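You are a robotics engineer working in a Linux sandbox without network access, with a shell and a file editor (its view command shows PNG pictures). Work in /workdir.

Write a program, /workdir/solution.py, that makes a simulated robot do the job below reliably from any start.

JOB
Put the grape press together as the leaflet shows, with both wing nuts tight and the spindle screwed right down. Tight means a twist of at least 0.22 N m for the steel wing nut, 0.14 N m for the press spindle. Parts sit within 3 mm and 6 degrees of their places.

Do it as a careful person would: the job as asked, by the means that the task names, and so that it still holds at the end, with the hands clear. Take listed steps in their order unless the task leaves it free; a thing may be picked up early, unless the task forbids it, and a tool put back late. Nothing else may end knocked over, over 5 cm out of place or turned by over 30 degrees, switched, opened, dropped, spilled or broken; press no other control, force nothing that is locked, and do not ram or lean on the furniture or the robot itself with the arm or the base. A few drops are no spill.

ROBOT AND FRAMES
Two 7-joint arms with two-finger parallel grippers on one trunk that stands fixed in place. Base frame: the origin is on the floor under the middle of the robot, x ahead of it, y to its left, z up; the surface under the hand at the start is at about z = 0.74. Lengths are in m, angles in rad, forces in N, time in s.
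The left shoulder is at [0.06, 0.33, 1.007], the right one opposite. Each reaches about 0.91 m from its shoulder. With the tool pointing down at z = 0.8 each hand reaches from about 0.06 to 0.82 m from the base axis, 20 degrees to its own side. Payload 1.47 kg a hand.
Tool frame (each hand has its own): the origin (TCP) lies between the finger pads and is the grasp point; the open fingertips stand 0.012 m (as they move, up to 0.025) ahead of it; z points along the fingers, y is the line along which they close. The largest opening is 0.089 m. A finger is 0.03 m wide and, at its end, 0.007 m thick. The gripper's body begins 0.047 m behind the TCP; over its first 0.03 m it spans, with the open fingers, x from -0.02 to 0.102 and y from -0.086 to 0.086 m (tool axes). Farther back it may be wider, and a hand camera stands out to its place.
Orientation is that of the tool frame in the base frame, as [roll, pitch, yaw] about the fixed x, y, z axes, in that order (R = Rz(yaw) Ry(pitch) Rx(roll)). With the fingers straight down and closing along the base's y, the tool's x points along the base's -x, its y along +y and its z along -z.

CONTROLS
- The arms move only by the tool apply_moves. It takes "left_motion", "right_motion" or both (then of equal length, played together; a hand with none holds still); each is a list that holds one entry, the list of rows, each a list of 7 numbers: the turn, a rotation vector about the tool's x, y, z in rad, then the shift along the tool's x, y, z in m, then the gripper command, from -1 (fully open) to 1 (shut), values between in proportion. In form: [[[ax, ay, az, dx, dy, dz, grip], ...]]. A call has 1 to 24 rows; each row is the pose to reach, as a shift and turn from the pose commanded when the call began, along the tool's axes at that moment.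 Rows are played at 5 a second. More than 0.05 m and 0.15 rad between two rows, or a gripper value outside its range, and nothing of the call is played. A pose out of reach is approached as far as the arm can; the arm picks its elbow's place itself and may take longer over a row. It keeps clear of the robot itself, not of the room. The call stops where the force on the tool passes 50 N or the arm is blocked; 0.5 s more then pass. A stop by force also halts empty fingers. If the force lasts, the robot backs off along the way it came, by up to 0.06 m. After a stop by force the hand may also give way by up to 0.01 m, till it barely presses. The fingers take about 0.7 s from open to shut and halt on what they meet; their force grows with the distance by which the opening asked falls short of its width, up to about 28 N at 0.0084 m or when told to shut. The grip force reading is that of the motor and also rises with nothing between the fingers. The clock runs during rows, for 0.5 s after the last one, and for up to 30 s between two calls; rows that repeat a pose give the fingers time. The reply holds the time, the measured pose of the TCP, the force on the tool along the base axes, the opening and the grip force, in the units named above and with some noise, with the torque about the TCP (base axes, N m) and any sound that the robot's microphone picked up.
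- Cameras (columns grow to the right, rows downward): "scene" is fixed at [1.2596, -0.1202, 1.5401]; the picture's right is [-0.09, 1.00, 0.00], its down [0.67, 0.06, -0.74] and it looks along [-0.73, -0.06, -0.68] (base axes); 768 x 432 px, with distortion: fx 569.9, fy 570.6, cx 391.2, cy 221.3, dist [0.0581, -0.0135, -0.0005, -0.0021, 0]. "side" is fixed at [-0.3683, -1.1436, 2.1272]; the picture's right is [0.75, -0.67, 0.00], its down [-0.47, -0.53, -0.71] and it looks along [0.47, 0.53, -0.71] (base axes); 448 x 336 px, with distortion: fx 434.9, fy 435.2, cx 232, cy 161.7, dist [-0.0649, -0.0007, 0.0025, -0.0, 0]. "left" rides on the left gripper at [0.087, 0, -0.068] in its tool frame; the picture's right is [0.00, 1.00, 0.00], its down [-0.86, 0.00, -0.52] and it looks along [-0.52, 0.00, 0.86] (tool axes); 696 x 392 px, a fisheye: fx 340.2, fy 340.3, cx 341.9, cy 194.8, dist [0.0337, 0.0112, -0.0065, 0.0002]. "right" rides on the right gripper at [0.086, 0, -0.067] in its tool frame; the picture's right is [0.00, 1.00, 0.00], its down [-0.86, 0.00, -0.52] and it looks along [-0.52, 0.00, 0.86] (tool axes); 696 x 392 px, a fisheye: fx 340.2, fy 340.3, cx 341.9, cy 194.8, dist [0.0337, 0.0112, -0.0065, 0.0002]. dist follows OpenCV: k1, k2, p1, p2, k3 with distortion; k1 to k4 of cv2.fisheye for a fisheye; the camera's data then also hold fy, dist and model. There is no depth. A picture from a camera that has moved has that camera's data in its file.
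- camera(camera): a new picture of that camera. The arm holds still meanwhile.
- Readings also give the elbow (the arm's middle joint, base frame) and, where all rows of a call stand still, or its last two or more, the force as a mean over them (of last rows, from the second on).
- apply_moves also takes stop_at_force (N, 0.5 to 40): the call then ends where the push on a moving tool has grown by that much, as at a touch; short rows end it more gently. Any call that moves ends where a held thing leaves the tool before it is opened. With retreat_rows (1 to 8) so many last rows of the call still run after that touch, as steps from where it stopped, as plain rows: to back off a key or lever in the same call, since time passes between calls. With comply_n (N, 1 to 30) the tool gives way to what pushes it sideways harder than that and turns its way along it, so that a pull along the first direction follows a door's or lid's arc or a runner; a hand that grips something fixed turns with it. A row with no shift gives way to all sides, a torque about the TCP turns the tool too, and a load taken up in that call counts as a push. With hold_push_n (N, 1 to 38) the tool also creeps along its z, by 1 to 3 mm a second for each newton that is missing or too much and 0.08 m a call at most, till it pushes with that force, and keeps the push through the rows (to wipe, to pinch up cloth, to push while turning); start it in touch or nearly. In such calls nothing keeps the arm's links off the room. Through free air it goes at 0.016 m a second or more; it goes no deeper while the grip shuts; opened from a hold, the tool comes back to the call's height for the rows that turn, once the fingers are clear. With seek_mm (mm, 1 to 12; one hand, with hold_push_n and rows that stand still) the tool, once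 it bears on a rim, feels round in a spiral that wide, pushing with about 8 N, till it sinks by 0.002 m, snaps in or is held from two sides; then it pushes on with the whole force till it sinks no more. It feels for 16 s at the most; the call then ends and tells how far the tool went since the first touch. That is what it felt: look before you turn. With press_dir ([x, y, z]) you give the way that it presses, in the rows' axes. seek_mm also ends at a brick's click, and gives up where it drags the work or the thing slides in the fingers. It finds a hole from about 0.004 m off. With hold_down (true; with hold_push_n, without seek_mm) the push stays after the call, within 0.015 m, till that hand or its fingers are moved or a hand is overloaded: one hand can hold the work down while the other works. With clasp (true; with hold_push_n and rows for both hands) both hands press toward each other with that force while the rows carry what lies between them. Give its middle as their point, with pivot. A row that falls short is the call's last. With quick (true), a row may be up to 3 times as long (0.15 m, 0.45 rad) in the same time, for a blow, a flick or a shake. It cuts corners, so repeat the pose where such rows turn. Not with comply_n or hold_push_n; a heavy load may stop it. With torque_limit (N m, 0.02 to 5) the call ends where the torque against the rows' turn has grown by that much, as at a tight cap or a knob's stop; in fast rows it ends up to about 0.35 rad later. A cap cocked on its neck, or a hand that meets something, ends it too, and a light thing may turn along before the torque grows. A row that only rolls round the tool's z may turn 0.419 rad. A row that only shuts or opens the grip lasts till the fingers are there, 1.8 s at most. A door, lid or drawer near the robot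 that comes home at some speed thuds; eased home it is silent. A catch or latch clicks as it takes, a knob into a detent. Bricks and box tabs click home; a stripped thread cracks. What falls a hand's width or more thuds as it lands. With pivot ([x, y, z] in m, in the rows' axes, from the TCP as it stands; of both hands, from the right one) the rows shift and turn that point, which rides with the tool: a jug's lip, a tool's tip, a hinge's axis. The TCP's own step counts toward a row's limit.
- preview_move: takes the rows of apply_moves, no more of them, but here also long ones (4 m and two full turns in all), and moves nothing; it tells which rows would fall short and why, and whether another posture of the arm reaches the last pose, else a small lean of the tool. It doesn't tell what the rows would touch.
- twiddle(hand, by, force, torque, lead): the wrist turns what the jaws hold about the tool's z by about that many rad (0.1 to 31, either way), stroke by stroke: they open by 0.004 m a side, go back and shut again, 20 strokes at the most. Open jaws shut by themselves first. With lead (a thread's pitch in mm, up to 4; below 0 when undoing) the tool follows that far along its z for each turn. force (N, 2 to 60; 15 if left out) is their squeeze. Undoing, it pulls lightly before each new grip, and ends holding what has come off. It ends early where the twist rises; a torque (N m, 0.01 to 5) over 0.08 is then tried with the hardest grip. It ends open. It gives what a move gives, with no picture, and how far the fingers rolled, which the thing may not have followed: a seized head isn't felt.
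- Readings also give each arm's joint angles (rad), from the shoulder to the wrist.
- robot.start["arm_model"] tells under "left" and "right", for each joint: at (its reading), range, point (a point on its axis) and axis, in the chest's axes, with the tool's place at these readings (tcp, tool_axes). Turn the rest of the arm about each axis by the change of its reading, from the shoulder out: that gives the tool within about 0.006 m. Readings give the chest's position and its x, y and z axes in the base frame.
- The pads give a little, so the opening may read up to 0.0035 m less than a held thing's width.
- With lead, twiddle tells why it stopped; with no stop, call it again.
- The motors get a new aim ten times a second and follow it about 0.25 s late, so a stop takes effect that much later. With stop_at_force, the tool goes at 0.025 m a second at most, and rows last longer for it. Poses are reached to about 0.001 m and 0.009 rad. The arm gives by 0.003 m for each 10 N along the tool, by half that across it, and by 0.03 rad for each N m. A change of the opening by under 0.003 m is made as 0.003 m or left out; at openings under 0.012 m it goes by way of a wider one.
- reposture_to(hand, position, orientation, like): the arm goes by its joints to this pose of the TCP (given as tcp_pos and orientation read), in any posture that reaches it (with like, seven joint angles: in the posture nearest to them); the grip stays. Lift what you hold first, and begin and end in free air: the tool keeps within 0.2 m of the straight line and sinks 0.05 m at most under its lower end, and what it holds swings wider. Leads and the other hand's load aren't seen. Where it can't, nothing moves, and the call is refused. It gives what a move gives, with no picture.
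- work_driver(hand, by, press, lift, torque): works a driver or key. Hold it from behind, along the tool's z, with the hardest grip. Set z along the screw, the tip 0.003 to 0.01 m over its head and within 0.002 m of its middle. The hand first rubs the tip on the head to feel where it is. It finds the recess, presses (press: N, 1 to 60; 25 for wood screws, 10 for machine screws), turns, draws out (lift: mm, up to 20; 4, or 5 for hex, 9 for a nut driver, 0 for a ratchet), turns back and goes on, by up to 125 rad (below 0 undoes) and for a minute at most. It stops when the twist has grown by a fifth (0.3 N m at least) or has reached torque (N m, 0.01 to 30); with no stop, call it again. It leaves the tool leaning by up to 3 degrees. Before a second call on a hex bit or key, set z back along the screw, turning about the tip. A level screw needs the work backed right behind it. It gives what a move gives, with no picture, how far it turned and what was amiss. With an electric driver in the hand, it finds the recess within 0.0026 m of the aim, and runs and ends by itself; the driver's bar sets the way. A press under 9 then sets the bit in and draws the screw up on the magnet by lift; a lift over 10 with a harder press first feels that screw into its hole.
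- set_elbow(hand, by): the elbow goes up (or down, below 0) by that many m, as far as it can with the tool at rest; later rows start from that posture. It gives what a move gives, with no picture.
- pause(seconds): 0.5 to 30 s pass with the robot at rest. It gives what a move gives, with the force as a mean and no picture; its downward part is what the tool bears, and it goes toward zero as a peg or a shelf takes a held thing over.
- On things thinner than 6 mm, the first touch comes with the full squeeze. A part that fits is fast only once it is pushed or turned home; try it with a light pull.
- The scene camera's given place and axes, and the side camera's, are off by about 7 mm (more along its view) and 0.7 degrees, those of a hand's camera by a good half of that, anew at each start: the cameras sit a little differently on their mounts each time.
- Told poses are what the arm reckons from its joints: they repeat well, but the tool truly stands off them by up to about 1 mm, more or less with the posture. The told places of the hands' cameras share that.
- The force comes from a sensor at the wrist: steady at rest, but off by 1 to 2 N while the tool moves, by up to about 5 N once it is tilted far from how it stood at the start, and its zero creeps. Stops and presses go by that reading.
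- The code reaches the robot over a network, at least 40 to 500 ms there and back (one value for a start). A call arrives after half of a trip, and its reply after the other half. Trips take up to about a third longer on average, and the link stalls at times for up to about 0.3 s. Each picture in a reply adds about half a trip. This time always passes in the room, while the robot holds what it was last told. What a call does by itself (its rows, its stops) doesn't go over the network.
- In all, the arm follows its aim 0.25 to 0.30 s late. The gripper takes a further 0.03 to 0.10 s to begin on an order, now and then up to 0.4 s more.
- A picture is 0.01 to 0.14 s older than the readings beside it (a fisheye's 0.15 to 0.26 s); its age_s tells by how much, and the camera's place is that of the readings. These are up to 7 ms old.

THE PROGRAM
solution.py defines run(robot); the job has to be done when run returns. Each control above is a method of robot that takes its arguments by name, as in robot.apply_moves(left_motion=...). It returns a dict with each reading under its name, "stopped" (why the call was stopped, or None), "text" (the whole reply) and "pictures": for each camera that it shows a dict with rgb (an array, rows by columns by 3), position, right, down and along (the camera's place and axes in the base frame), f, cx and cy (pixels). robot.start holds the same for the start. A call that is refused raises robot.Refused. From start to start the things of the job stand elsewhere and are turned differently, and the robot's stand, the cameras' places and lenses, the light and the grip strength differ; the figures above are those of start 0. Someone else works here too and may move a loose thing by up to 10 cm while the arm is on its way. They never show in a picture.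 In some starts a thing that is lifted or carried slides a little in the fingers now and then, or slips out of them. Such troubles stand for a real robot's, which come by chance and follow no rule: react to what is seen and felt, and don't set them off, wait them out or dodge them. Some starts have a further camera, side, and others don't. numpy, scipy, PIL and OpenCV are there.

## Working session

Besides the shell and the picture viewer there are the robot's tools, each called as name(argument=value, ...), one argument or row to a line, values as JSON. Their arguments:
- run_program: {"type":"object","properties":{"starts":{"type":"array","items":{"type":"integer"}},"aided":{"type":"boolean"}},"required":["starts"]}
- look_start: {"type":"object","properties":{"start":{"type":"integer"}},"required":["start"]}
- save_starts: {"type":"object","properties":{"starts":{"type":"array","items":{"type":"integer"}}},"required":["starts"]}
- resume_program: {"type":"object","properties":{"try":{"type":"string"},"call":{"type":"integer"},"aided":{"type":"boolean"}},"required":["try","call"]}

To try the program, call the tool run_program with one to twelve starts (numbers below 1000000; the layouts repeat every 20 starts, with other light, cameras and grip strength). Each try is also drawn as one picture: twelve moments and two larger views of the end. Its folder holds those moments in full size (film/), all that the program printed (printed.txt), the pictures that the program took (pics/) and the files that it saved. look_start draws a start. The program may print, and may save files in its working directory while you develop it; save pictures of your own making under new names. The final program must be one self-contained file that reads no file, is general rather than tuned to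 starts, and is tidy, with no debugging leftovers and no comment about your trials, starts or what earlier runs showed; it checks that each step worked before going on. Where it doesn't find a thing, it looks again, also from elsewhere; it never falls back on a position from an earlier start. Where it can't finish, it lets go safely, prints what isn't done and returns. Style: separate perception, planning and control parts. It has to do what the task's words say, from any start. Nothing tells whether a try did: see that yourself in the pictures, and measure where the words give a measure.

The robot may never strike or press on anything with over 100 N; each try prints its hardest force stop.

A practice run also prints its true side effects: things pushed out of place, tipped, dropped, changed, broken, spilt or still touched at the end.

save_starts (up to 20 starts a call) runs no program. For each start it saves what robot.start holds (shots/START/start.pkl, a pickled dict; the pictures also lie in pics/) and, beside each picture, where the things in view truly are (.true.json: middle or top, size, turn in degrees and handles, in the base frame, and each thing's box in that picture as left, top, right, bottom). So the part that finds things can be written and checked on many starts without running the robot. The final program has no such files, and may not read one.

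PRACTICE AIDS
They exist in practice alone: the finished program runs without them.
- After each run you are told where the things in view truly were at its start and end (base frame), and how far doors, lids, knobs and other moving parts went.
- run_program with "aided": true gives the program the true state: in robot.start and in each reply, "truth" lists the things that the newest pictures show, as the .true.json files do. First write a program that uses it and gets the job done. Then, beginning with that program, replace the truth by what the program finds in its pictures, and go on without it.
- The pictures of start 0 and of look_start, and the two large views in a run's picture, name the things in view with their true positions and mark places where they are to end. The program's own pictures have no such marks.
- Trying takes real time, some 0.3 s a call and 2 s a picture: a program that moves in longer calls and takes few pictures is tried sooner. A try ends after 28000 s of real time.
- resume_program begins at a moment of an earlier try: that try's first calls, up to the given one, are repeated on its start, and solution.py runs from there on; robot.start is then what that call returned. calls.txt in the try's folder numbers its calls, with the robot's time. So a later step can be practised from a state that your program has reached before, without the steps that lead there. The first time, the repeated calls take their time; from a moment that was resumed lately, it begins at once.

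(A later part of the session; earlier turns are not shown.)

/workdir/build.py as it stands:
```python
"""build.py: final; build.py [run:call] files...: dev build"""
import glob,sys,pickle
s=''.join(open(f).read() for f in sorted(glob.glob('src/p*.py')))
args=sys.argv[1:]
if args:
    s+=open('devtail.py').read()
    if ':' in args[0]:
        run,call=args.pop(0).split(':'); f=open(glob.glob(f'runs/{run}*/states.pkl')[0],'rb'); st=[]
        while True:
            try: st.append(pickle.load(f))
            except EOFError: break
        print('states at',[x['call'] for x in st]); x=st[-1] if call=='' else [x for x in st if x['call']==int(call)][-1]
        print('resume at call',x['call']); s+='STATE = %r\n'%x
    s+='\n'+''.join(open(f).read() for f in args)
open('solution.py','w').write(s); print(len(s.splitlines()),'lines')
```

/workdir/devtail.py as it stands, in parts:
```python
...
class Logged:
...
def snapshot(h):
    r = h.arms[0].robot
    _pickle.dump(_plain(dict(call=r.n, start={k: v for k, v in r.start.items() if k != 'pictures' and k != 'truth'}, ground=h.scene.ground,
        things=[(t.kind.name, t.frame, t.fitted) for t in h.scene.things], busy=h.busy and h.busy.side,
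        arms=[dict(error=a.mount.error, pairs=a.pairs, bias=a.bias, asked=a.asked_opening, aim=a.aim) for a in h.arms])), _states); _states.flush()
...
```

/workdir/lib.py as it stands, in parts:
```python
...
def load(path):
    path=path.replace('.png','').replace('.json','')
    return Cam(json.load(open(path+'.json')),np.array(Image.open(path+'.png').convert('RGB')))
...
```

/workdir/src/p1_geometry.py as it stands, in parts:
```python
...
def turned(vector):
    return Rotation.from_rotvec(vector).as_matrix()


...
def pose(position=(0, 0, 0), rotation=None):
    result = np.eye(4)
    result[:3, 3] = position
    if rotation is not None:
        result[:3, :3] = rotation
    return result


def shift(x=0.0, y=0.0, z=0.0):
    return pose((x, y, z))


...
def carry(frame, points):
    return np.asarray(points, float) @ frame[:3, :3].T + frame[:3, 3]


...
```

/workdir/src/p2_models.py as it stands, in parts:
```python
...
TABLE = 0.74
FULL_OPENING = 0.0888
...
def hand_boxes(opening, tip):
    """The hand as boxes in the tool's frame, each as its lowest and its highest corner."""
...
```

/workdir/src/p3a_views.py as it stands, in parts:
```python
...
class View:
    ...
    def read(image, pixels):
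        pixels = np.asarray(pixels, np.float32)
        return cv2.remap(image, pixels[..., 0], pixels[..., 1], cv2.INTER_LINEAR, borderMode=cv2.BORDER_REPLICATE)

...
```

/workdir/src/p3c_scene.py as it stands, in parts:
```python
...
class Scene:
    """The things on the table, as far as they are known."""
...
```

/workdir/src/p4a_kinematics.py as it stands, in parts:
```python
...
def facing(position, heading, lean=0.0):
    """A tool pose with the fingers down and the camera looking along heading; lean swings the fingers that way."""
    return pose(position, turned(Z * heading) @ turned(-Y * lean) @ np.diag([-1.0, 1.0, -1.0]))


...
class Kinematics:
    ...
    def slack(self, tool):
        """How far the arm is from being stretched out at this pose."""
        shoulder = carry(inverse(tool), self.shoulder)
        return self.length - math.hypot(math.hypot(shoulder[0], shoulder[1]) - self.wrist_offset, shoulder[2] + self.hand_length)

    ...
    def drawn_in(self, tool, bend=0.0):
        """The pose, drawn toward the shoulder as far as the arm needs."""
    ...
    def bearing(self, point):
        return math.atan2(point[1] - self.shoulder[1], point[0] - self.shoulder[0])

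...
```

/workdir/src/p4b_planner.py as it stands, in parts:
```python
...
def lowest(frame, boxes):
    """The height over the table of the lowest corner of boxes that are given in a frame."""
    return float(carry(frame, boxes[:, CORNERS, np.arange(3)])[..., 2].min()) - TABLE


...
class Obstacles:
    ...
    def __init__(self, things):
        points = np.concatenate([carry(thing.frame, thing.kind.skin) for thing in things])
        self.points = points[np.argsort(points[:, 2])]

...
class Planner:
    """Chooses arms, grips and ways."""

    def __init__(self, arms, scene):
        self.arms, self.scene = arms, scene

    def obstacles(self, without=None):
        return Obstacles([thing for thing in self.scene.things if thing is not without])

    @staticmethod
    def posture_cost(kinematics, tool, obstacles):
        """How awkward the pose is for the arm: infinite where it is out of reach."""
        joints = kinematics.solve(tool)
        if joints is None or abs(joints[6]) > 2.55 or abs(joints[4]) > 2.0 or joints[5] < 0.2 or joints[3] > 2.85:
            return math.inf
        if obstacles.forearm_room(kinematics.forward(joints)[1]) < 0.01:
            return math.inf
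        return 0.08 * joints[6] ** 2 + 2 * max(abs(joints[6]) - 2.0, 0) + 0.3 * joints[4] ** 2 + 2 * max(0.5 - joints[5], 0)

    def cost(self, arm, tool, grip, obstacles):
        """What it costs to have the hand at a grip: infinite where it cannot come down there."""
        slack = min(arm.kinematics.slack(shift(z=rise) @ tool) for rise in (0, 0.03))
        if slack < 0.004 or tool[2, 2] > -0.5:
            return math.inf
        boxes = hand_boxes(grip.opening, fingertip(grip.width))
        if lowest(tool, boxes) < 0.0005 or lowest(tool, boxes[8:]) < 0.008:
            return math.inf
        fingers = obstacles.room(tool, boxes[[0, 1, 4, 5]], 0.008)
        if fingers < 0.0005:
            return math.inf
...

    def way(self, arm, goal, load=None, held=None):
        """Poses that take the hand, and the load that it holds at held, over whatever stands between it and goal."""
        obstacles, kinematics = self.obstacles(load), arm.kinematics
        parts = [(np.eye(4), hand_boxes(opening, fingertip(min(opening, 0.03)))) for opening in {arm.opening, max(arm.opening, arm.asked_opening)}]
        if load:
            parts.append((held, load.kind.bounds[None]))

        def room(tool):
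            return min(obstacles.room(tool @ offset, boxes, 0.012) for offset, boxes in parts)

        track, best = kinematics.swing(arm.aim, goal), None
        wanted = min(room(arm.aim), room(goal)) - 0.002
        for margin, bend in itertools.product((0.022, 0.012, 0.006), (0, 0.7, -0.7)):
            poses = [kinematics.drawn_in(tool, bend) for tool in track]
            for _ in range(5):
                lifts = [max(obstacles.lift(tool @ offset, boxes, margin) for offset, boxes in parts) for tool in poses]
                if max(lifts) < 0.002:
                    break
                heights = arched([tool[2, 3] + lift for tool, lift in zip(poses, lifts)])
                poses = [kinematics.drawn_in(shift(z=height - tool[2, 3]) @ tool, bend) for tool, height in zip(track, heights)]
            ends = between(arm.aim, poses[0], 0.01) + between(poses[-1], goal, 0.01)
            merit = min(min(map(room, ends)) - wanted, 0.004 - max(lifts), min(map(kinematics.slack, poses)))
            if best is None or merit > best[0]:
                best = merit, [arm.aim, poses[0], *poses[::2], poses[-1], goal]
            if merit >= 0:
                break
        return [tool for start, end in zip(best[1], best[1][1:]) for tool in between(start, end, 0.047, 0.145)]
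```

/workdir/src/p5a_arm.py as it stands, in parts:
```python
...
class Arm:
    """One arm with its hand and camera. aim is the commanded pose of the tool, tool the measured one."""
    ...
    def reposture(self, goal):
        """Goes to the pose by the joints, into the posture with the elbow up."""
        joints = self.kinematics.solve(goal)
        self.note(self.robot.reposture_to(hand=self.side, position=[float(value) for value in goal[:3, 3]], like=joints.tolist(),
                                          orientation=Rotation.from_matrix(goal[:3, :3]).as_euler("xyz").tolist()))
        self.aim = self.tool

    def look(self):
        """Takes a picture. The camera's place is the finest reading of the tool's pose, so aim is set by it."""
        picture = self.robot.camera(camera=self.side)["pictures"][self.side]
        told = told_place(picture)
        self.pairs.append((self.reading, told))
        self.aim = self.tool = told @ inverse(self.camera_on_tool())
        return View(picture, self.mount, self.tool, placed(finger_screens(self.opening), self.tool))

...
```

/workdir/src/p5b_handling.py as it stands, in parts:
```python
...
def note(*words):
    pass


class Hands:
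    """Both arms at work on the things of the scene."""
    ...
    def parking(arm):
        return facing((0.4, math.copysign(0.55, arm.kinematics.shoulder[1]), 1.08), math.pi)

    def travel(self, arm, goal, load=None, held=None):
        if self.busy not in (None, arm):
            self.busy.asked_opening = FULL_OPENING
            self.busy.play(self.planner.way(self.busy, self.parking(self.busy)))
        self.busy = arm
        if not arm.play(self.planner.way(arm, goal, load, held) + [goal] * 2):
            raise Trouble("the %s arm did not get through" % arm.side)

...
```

View /workdir/v/a.png

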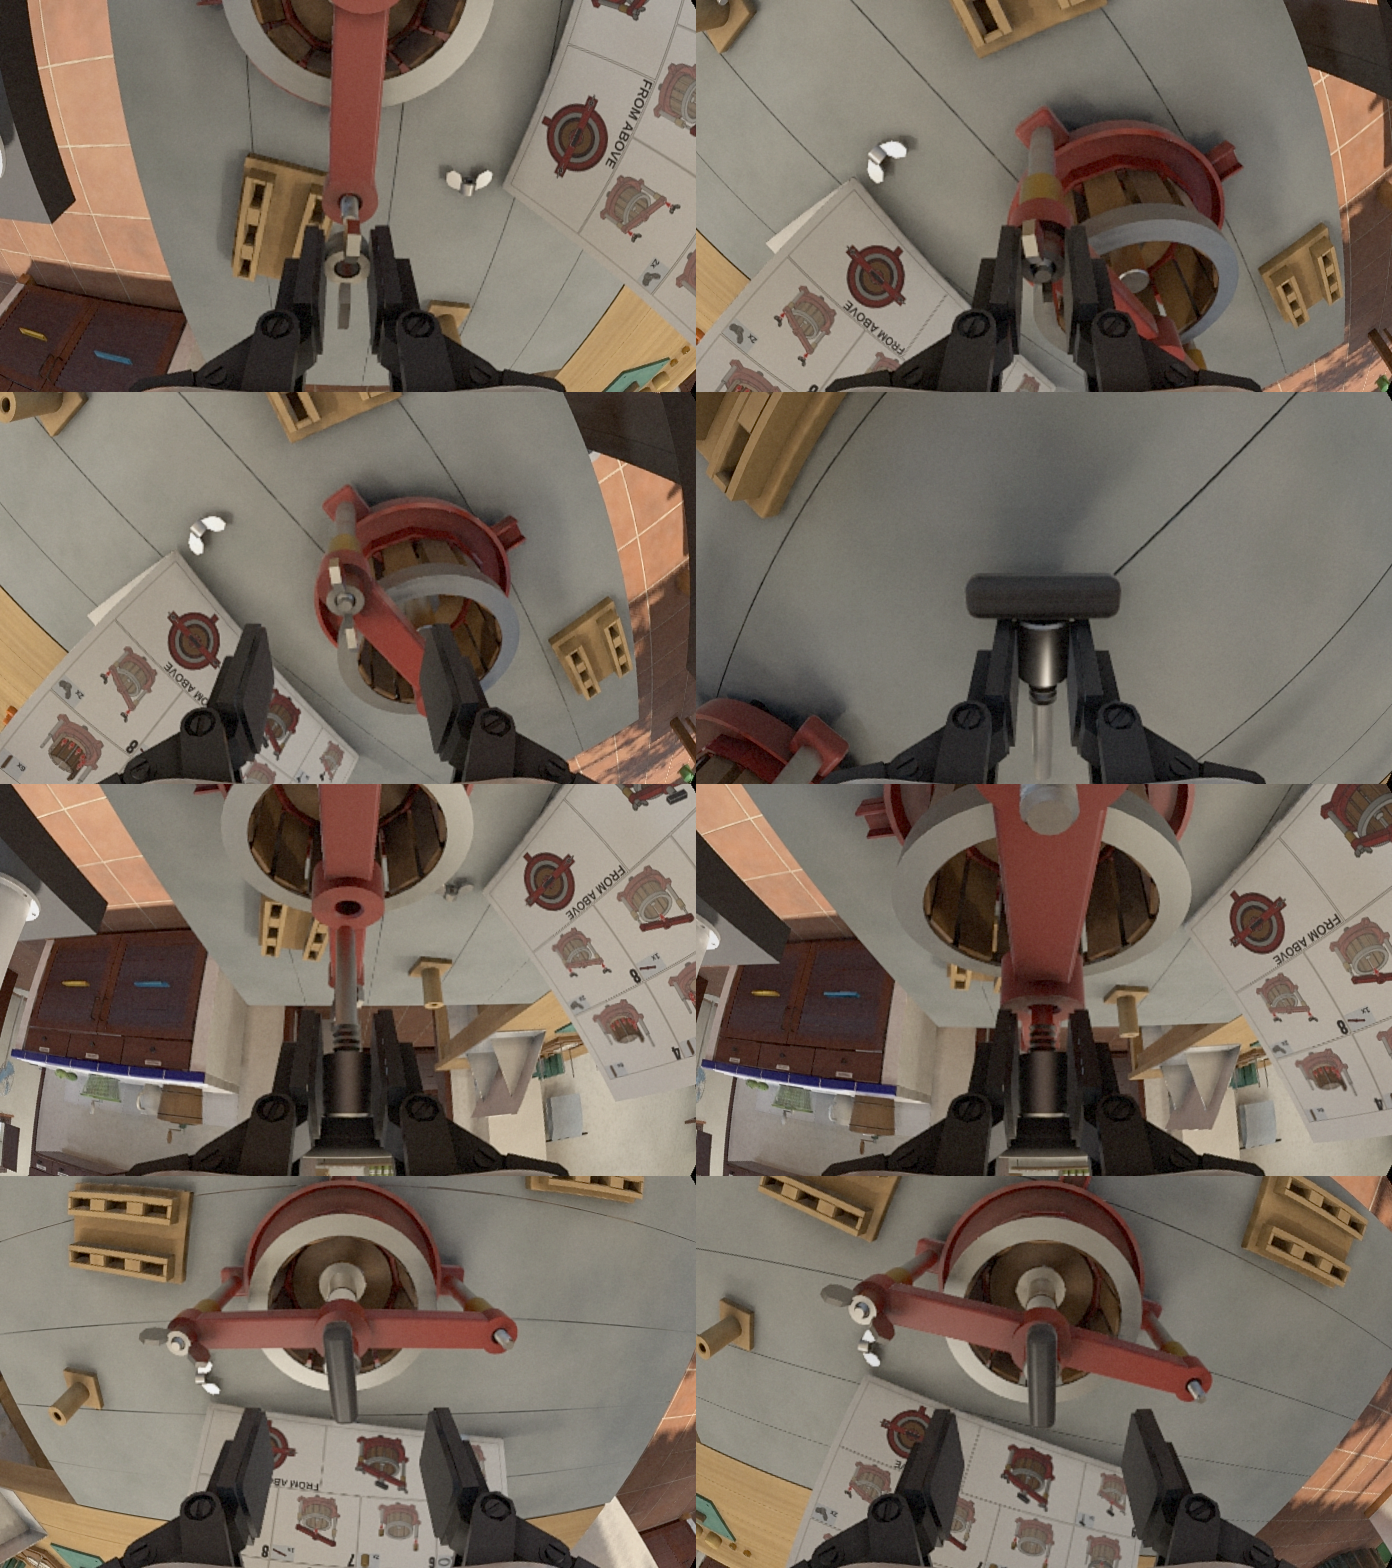

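```bash
cd /workdir
python3 - <<'E'
from dev import *
for n in range(20):
    T={}
    for f in glob.glob(f'shots/{n}/pics/*.true.json'):
        d=json.load(open(f)); d=d if isinstance(d,list) else d.get('things',d)
        for t in d: T[(t['name'],tuple(t['middle']))]=t
    st=pickle.load(open(f'shots/{n}/start.pkl','rb'))
    g=lambda s:[k[1] for k in T if s in k[0]]
    S=np.array(g('stave'))
    print(n,'yoke',g('yoke'),'hoop',g('hoop'),'plate',g('plate'),'collar',g('collar'),S.min(0),S.max(0),st['chest position'][2],st['left_tcp_pos'][2],st['right_tcp_pos'][2])
E
```

```text
Traceback (most recent call last):
  File "<stdin>", line 6, in <module>
KeyError: 'middle'
```

```bash
cd /workdir; head -c 500 shots/1/pics/000_scene.true.json; echo; grep -n "def " lib.py | head -20
```

```text
{"time_s": 0.0, "things": [{"name": "oak stave", "centre": [0.551, 0.211, 0.796], "size": [0.024, 0.01, 0.085], "yaw": -89.0, "tilt": 0, "foot_top_z": [0.754, 0.839], "box": [518, 221, 535, 251]}, {"name": "oak stave", "centre": [0.552, 0.163, 0.796], "size": [0.024, 0.01, 0.085], "yaw": -89.0, "tilt": 0, "foot_top_z": [0.754, 0.839], "box": [495, 223, 511, 252]}, {"name": "oak stave", "centre": [0.553, 0.115, 0.796], "size": [0.024, 0.01, 0.085], "yaw": -89.0, "tilt": 0, "foot_top_z": [0.754, 0
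4:    def __init__(s, d, rgb=None):
9:    def project(s,P):
18:    def ray(s,uv):
29:    def onz(s,uv,z):
31:def load(path):
34:def tri(obs):
40:def ortho(c,O,ex,ey,w,h,res):
45:def sheet(ims,cols,path):
52:def corr(c,x):
55:def br(a,g=0.7): return (255*(a/255.)**g).astype(np.uint8)
56:def zoom(c,P,half,k):
60:def top(c,xy,z,w,h,res):
63:def fingermask(c):
67:def avgtop(Cs,xy,z,w,h,res,yaw=0):
77:def sweep(Cs,xy,zs,w,h,r0=0,r1=9):
85:def grid(a,res,step=0.01):
```

```bash
cd /workdir; cat >> dev.py <<'E'
def truth(n):
    T={}
    for f in glob.glob(f'/workdir/shots/{n%20}/pics/*.true.json'):
        for t in json.load(open(f))['things']: T[(t['name'],tuple(t['centre']))]=t
    return list(T.values())
E
python3 - <<'E'
from dev import *
seen={}
for n in range(20):
    T=truth(n); st=pickle.load(open(f'shots/{n}/start.pkl','rb'))
    for t in T: seen[t['name']]=t['size'],t['foot_top_z']
    g=lambda s:[t['centre'] for t in T if s in t['name']]
    S=np.array(g('stave'))
    print(n,'yoke',*g('yoke'),'hoop',*g('hoop'),'plate',*g('plate'),'collar',*g('collar'),S.min(0)[:2],S.max(0)[:2],st['chest position'][2],st['left_tcp_pos'][2],st['right_tcp_pos'][2])
print(seen)
E
```

```text
0 yoke [0.391, -0.185, 0.751] hoop [0.618, 0.059, 0.748] plate [0.593, 0.241, 0.773] collar [0.767, -0.475, 0.755] [ 0.385 -0.49 ] [0.554 0.113] 1.007 1.005 1.1099
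1 yoke [0.474, -0.021, 0.751] hoop [0.728, 0.133, 0.748] plate [0.706, 0.339, 0.773] collar [0.817, -0.309, 0.755] [ 0.542 -0.435] [0.613 0.212] 1.0072 1.0953 1.0441
2 yoke [0.456, -0.235, 0.751] hoop [0.692, 0.051, 0.748] plate [0.532, 0.209, 0.773] collar [0.6, -0.352, 0.755] [ 0.465 -0.519] [0.548 0.067] 1.007 1.0436 1.0221
3 yoke [0.367, -0.197, 0.751] hoop [0.661, 0.138, 0.748] plate [0.501, 0.22, 0.773] collar [0.333, -0.502, 0.755] [ 0.393 -0.535] [0.477 0.081] 1.0069 1.083 1.076
4 yoke [0.469, -0.168, 0.751] hoop [0.817, 0.179, 0.748] plate [0.505, 0.258, 0.773] collar [0.433, -0.529, 0.755] [ 0.487 -0.477] [0.655 0.105] 1.0069 1.0261 1.0103
5 yoke [0.448, -0.082, 0.751] hoop [0.66, 0.207, 0.748] plate [0.856, 0.233, 0.773] collar [0.602, -0.321, 0.755] [ 0.438 -0.382] [0.535 0.226] 1.007 1.093 1.0452
6 yoke [0.399, -0.025, 0.751] hoop [0.608, 0.176, 0.748] plate [0.757, 0.348, 0.773] collar [0.625, -0.287, 0.755] [ 0.387 -0.393] [0.552 0.268] 1.007 1.0111 1.0879
7 yoke [0.464, 0.014, 0.751] hoop [0.659, 0.254, 0.748] plate [0.613, 0.449, 0.773] collar [0.813, -0.35, 0.755] [ 0.451 -0.312] [0.539 0.309] 1.0071 1.0788 1.0477
8 yoke [0.282, -0.196, 0.751] hoop [0.527, 0.078, 0.748] plate [0.434, 0.31, 0.773] collar [0.476, -0.41, 0.755] [ 0.334 -0.442] [0.424 0.125] 1.007 1.0138 1.0327
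9 yoke [0.303, -0.125, 0.751] hoop [0.53, 0.177, 0.748] plate [0.474, 0.384, 0.773] collar [0.529, -0.298, 0.755] [ 0.316 -0.415] [0.411 0.172] 1.0071 1.0728 1.0467
10 yoke [0.411, -0.111, 0.751] hoop [0.62, 0.087, 0.748] plate [0.709, 0.27, 0.773] collar [0.511, -0.309, 0.755] [ 0.393 -0.483] [0.511 0.169] 1.0069 1.0684 1.0907
11 yoke [0.472, -0.212, 0.751] hoop [0.68, 0.015, 0.748] plate [0.573, 0.212, 0.773] collar [0.501, -0.364, 0.755] [ 0.441 -0.527] [0.545 0.102] 1.0071 1.0565 1.1103
12 yoke [0.364, -0.018, 0.751] hoop [0.583, 0.189, 0.748] plate [0.516, 0.376, 0.773] collar [0.353, -0.178, 0.755] [ 0.348 -0.369] [0.462 0.271] 1.0069 1.023 1.0312
13 yoke [0.397, -0.042, 0.751] hoop [0.611, 0.186, 0.748] plate [0.547, 0.384, 0.773] collar [0.566, -0.25, 0.755] [ 0.412 -0.344] [0.5   0.258] 1.007 1.034 1.085
14 yoke [0.445, -0.223, 0.751] hoop [0.788, 0.13, 0.748] plate [0.491, 0.211, 0.773] collar [0.696, -0.67, 0.755] [ 0.446 -0.516] [0.62 0.08] 1.0071 1.0443 1.11
15 yoke [0.51, -0.101, 0.751] hoop [0.708, 0.125, 0.748] plate [0.796, 0.39, 0.773] collar [0.731, -0.252, 0.755] [ 0.515 -0.374] [0.592 0.232] 1.0071 1.0103 1.0619
16 yoke [0.407, -0.164, 0.751] hoop [0.77, 0.21, 0.748] plate [0.524, 0.285, 0.773] collar [0.663, -0.398, 0.755] [ 0.487 -0.435] [0.59 0.12] 1.0071 1.0899 1.0713
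17 yoke [0.342, -0.128, 0.751] hoop [0.558, 0.169, 0.748] plate [0.477, 0.388, 0.773] collar [0.38, -0.325, 0.755] [ 0.351 -0.366] [0.53  0.176] 1.007 1.0191 1.0857
18 yoke [0.437, -0.008, 0.751] hoop [0.682, 0.246, 0.748] plate [0.645, 0.485, 0.773] collar [0.752, -0.342, 0.755] [ 0.443 -0.294] [0.576 0.283] 1.0069 1.1046 1.1044
19 yoke [0.397, -0.078, 0.751] hoop [0.624, 0.184, 0.748] plate [0.676, 0.424, 0.773] collar [0.717, -0.07, 0.755] [ 0.409 -0.34 ] [0.564 0.252] 1.007 1.0107 1.0839
{'oak stave': ([0.024, 0.01, 0.085], [0.754, 0.839]), 'pressing plate': ([0.094, 0.094, 0.066], [0.74, 0.806]), 'basket hoop': ([0.141, 0.141, 0.016], [0.74, 0.756]), 'press yoke': ([0.24, 0.034, 0.022], [0.74, 0.762]), 'brass collar': ([0.022, 0.022, 0.03], [0.74, 0.77])}
```

```bash
cd /workdir; python3 - <<'E'
s=open('src/p4b_planner.py').read()
s=s.replace('''    def way(self, arm''','''    @staticmethod
    def viewpoint(kinematics, target, distance, heading):
        """A pose from which the camera has the target just clear of the fingers, leaning out where the arm is short."""
        ahead = turned(Z * heading) @ X
        upright = facing(ahead * (0.087 - 0.34 * distance) + Z * (0.94 * distance - 0.068), heading)
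        across = np.cross(turned(Z * kinematics.bearing(target)) @ X, Z)
        for tilt in np.arange(0, 0.61, 0.05):
            tool = pose(target, turned(across * tilt)) @ upright
            if kinematics.slack(tool) > 0.012:
                break
        return kinematics.drawn_in(tool)

    def way(self, arm''')
s=s.replace('''        points = np.concatenate([carry(thing.frame, thing.kind.skin) for thing in things])
        self.points''','''        points = np.concatenate([carry(thing.frame, thing.kind.skin) for thing in things] + [np.zeros((1, 3))])
        self.points''')
open('src/p4b_planner.py','w').write(s)
E
cat > e8.py <<'E'
def run(robot):
    robot = Logged(robot); arms = [Arm(robot, s) for s in ('left', 'right')]; h = Hands(arms, Scene())
    for a in arms: a.reposture(h.parking(a))
    for a, ys in zip(arms, ((0.42, 0.2, -0.02), (-0.54, -0.32, -0.1))):
        first = math.pi / 2 if a.side == 'right' else 3 * math.pi / 2
        for i, (hd, x) in enumerate(((first, 0.56), (math.pi, 0.62), (2 * math.pi - first, 0.56))):
            for y in ys[::(-1) ** i]:
                T = h.planner.viewpoint(a.kinematics, np.array([x, y, TABLE]), 0.39, hd)
                T = a.kinematics.drawn_in(shift(z=max(0, 0.28 - lowest(T, hand_boxes(FULL_OPENING, 0.012)))) @ T)
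                h.travel(a, T); a.look(); note(a.side, T[:3, 3], T[:3, 2], a.joints, a.reply['time'])
    snapshot(h)
E
python3 build.py e8.py; cd /tmp; python3 /workdir/fake.py 3; cut -c1-70 notes.txt
```

```text
1146 lines
left [0.56  0.466 1.039] [ 0.  0. -1.] [ 0.569 -0.15   0.131  1.871  0
left [0.56  0.246 1.039] [ 0.  0. -1.] [ 0.569 -0.15   0.131  1.871  0
left [0.56  0.026 1.039] [ 0.  0. -1.] [ 0.569 -0.15   0.131  1.871  0
left [ 0.64  -0.004  1.041] [ 0.085 -0.053 -0.995] [ 0.569 -0.15   0.1
left [0.666 0.2   1.039] [ 0.  0. -1.] [ 0.569 -0.15   0.131  1.871  0
left [0.666 0.42  1.039] [ 0.  0. -1.] [ 0.569 -0.15   0.131  1.871  0
left [0.56  0.374 1.039] [ 0.  0. -1.] [ 0.569 -0.15   0.131  1.871  0
left [0.56  0.154 1.039] [ 0.  0. -1.] [ 0.569 -0.15   0.131  1.871  0
left [ 0.56  -0.066  1.039] [ 0.  0. -1.] [ 0.569 -0.15   0.131  1.871
right [ 0.56  -0.586  1.039] [ 0.  0. -1.] [ 1.241 -0.85  -0.684  2.21
right [ 0.56  -0.366  1.039] [ 0.  0. -1.] [ 1.241 -0.85  -0.684  2.21
right [ 0.56  -0.146  1.039] [ 0.  0. -1.] [ 1.241 -0.85  -0.684  2.21
right [ 0.666 -0.1    1.039] [ 0.  0. -1.] [ 1.241 -0.85  -0.684  2.21
right [ 0.666 -0.32   1.039] [ 0.  0. -1.] [ 1.241 -0.85  -0.684  2.21
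right [ 0.666 -0.54   1.039] [ 0.  0. -1.] [ 1.241 -0.85  -0.684  2.21
right [ 0.56  -0.494  1.039] [ 0.  0. -1.] [ 1.241 -0.85  -0.684  2.21
right [ 0.56  -0.274  1.039] [ 0.  0. -1.] [ 1.241 -0.85  -0.684  2.21
right [ 0.56  -0.054  1.039] [ 0.  0. -1.] [ 1.241 -0.85  -0.684  2.21
```

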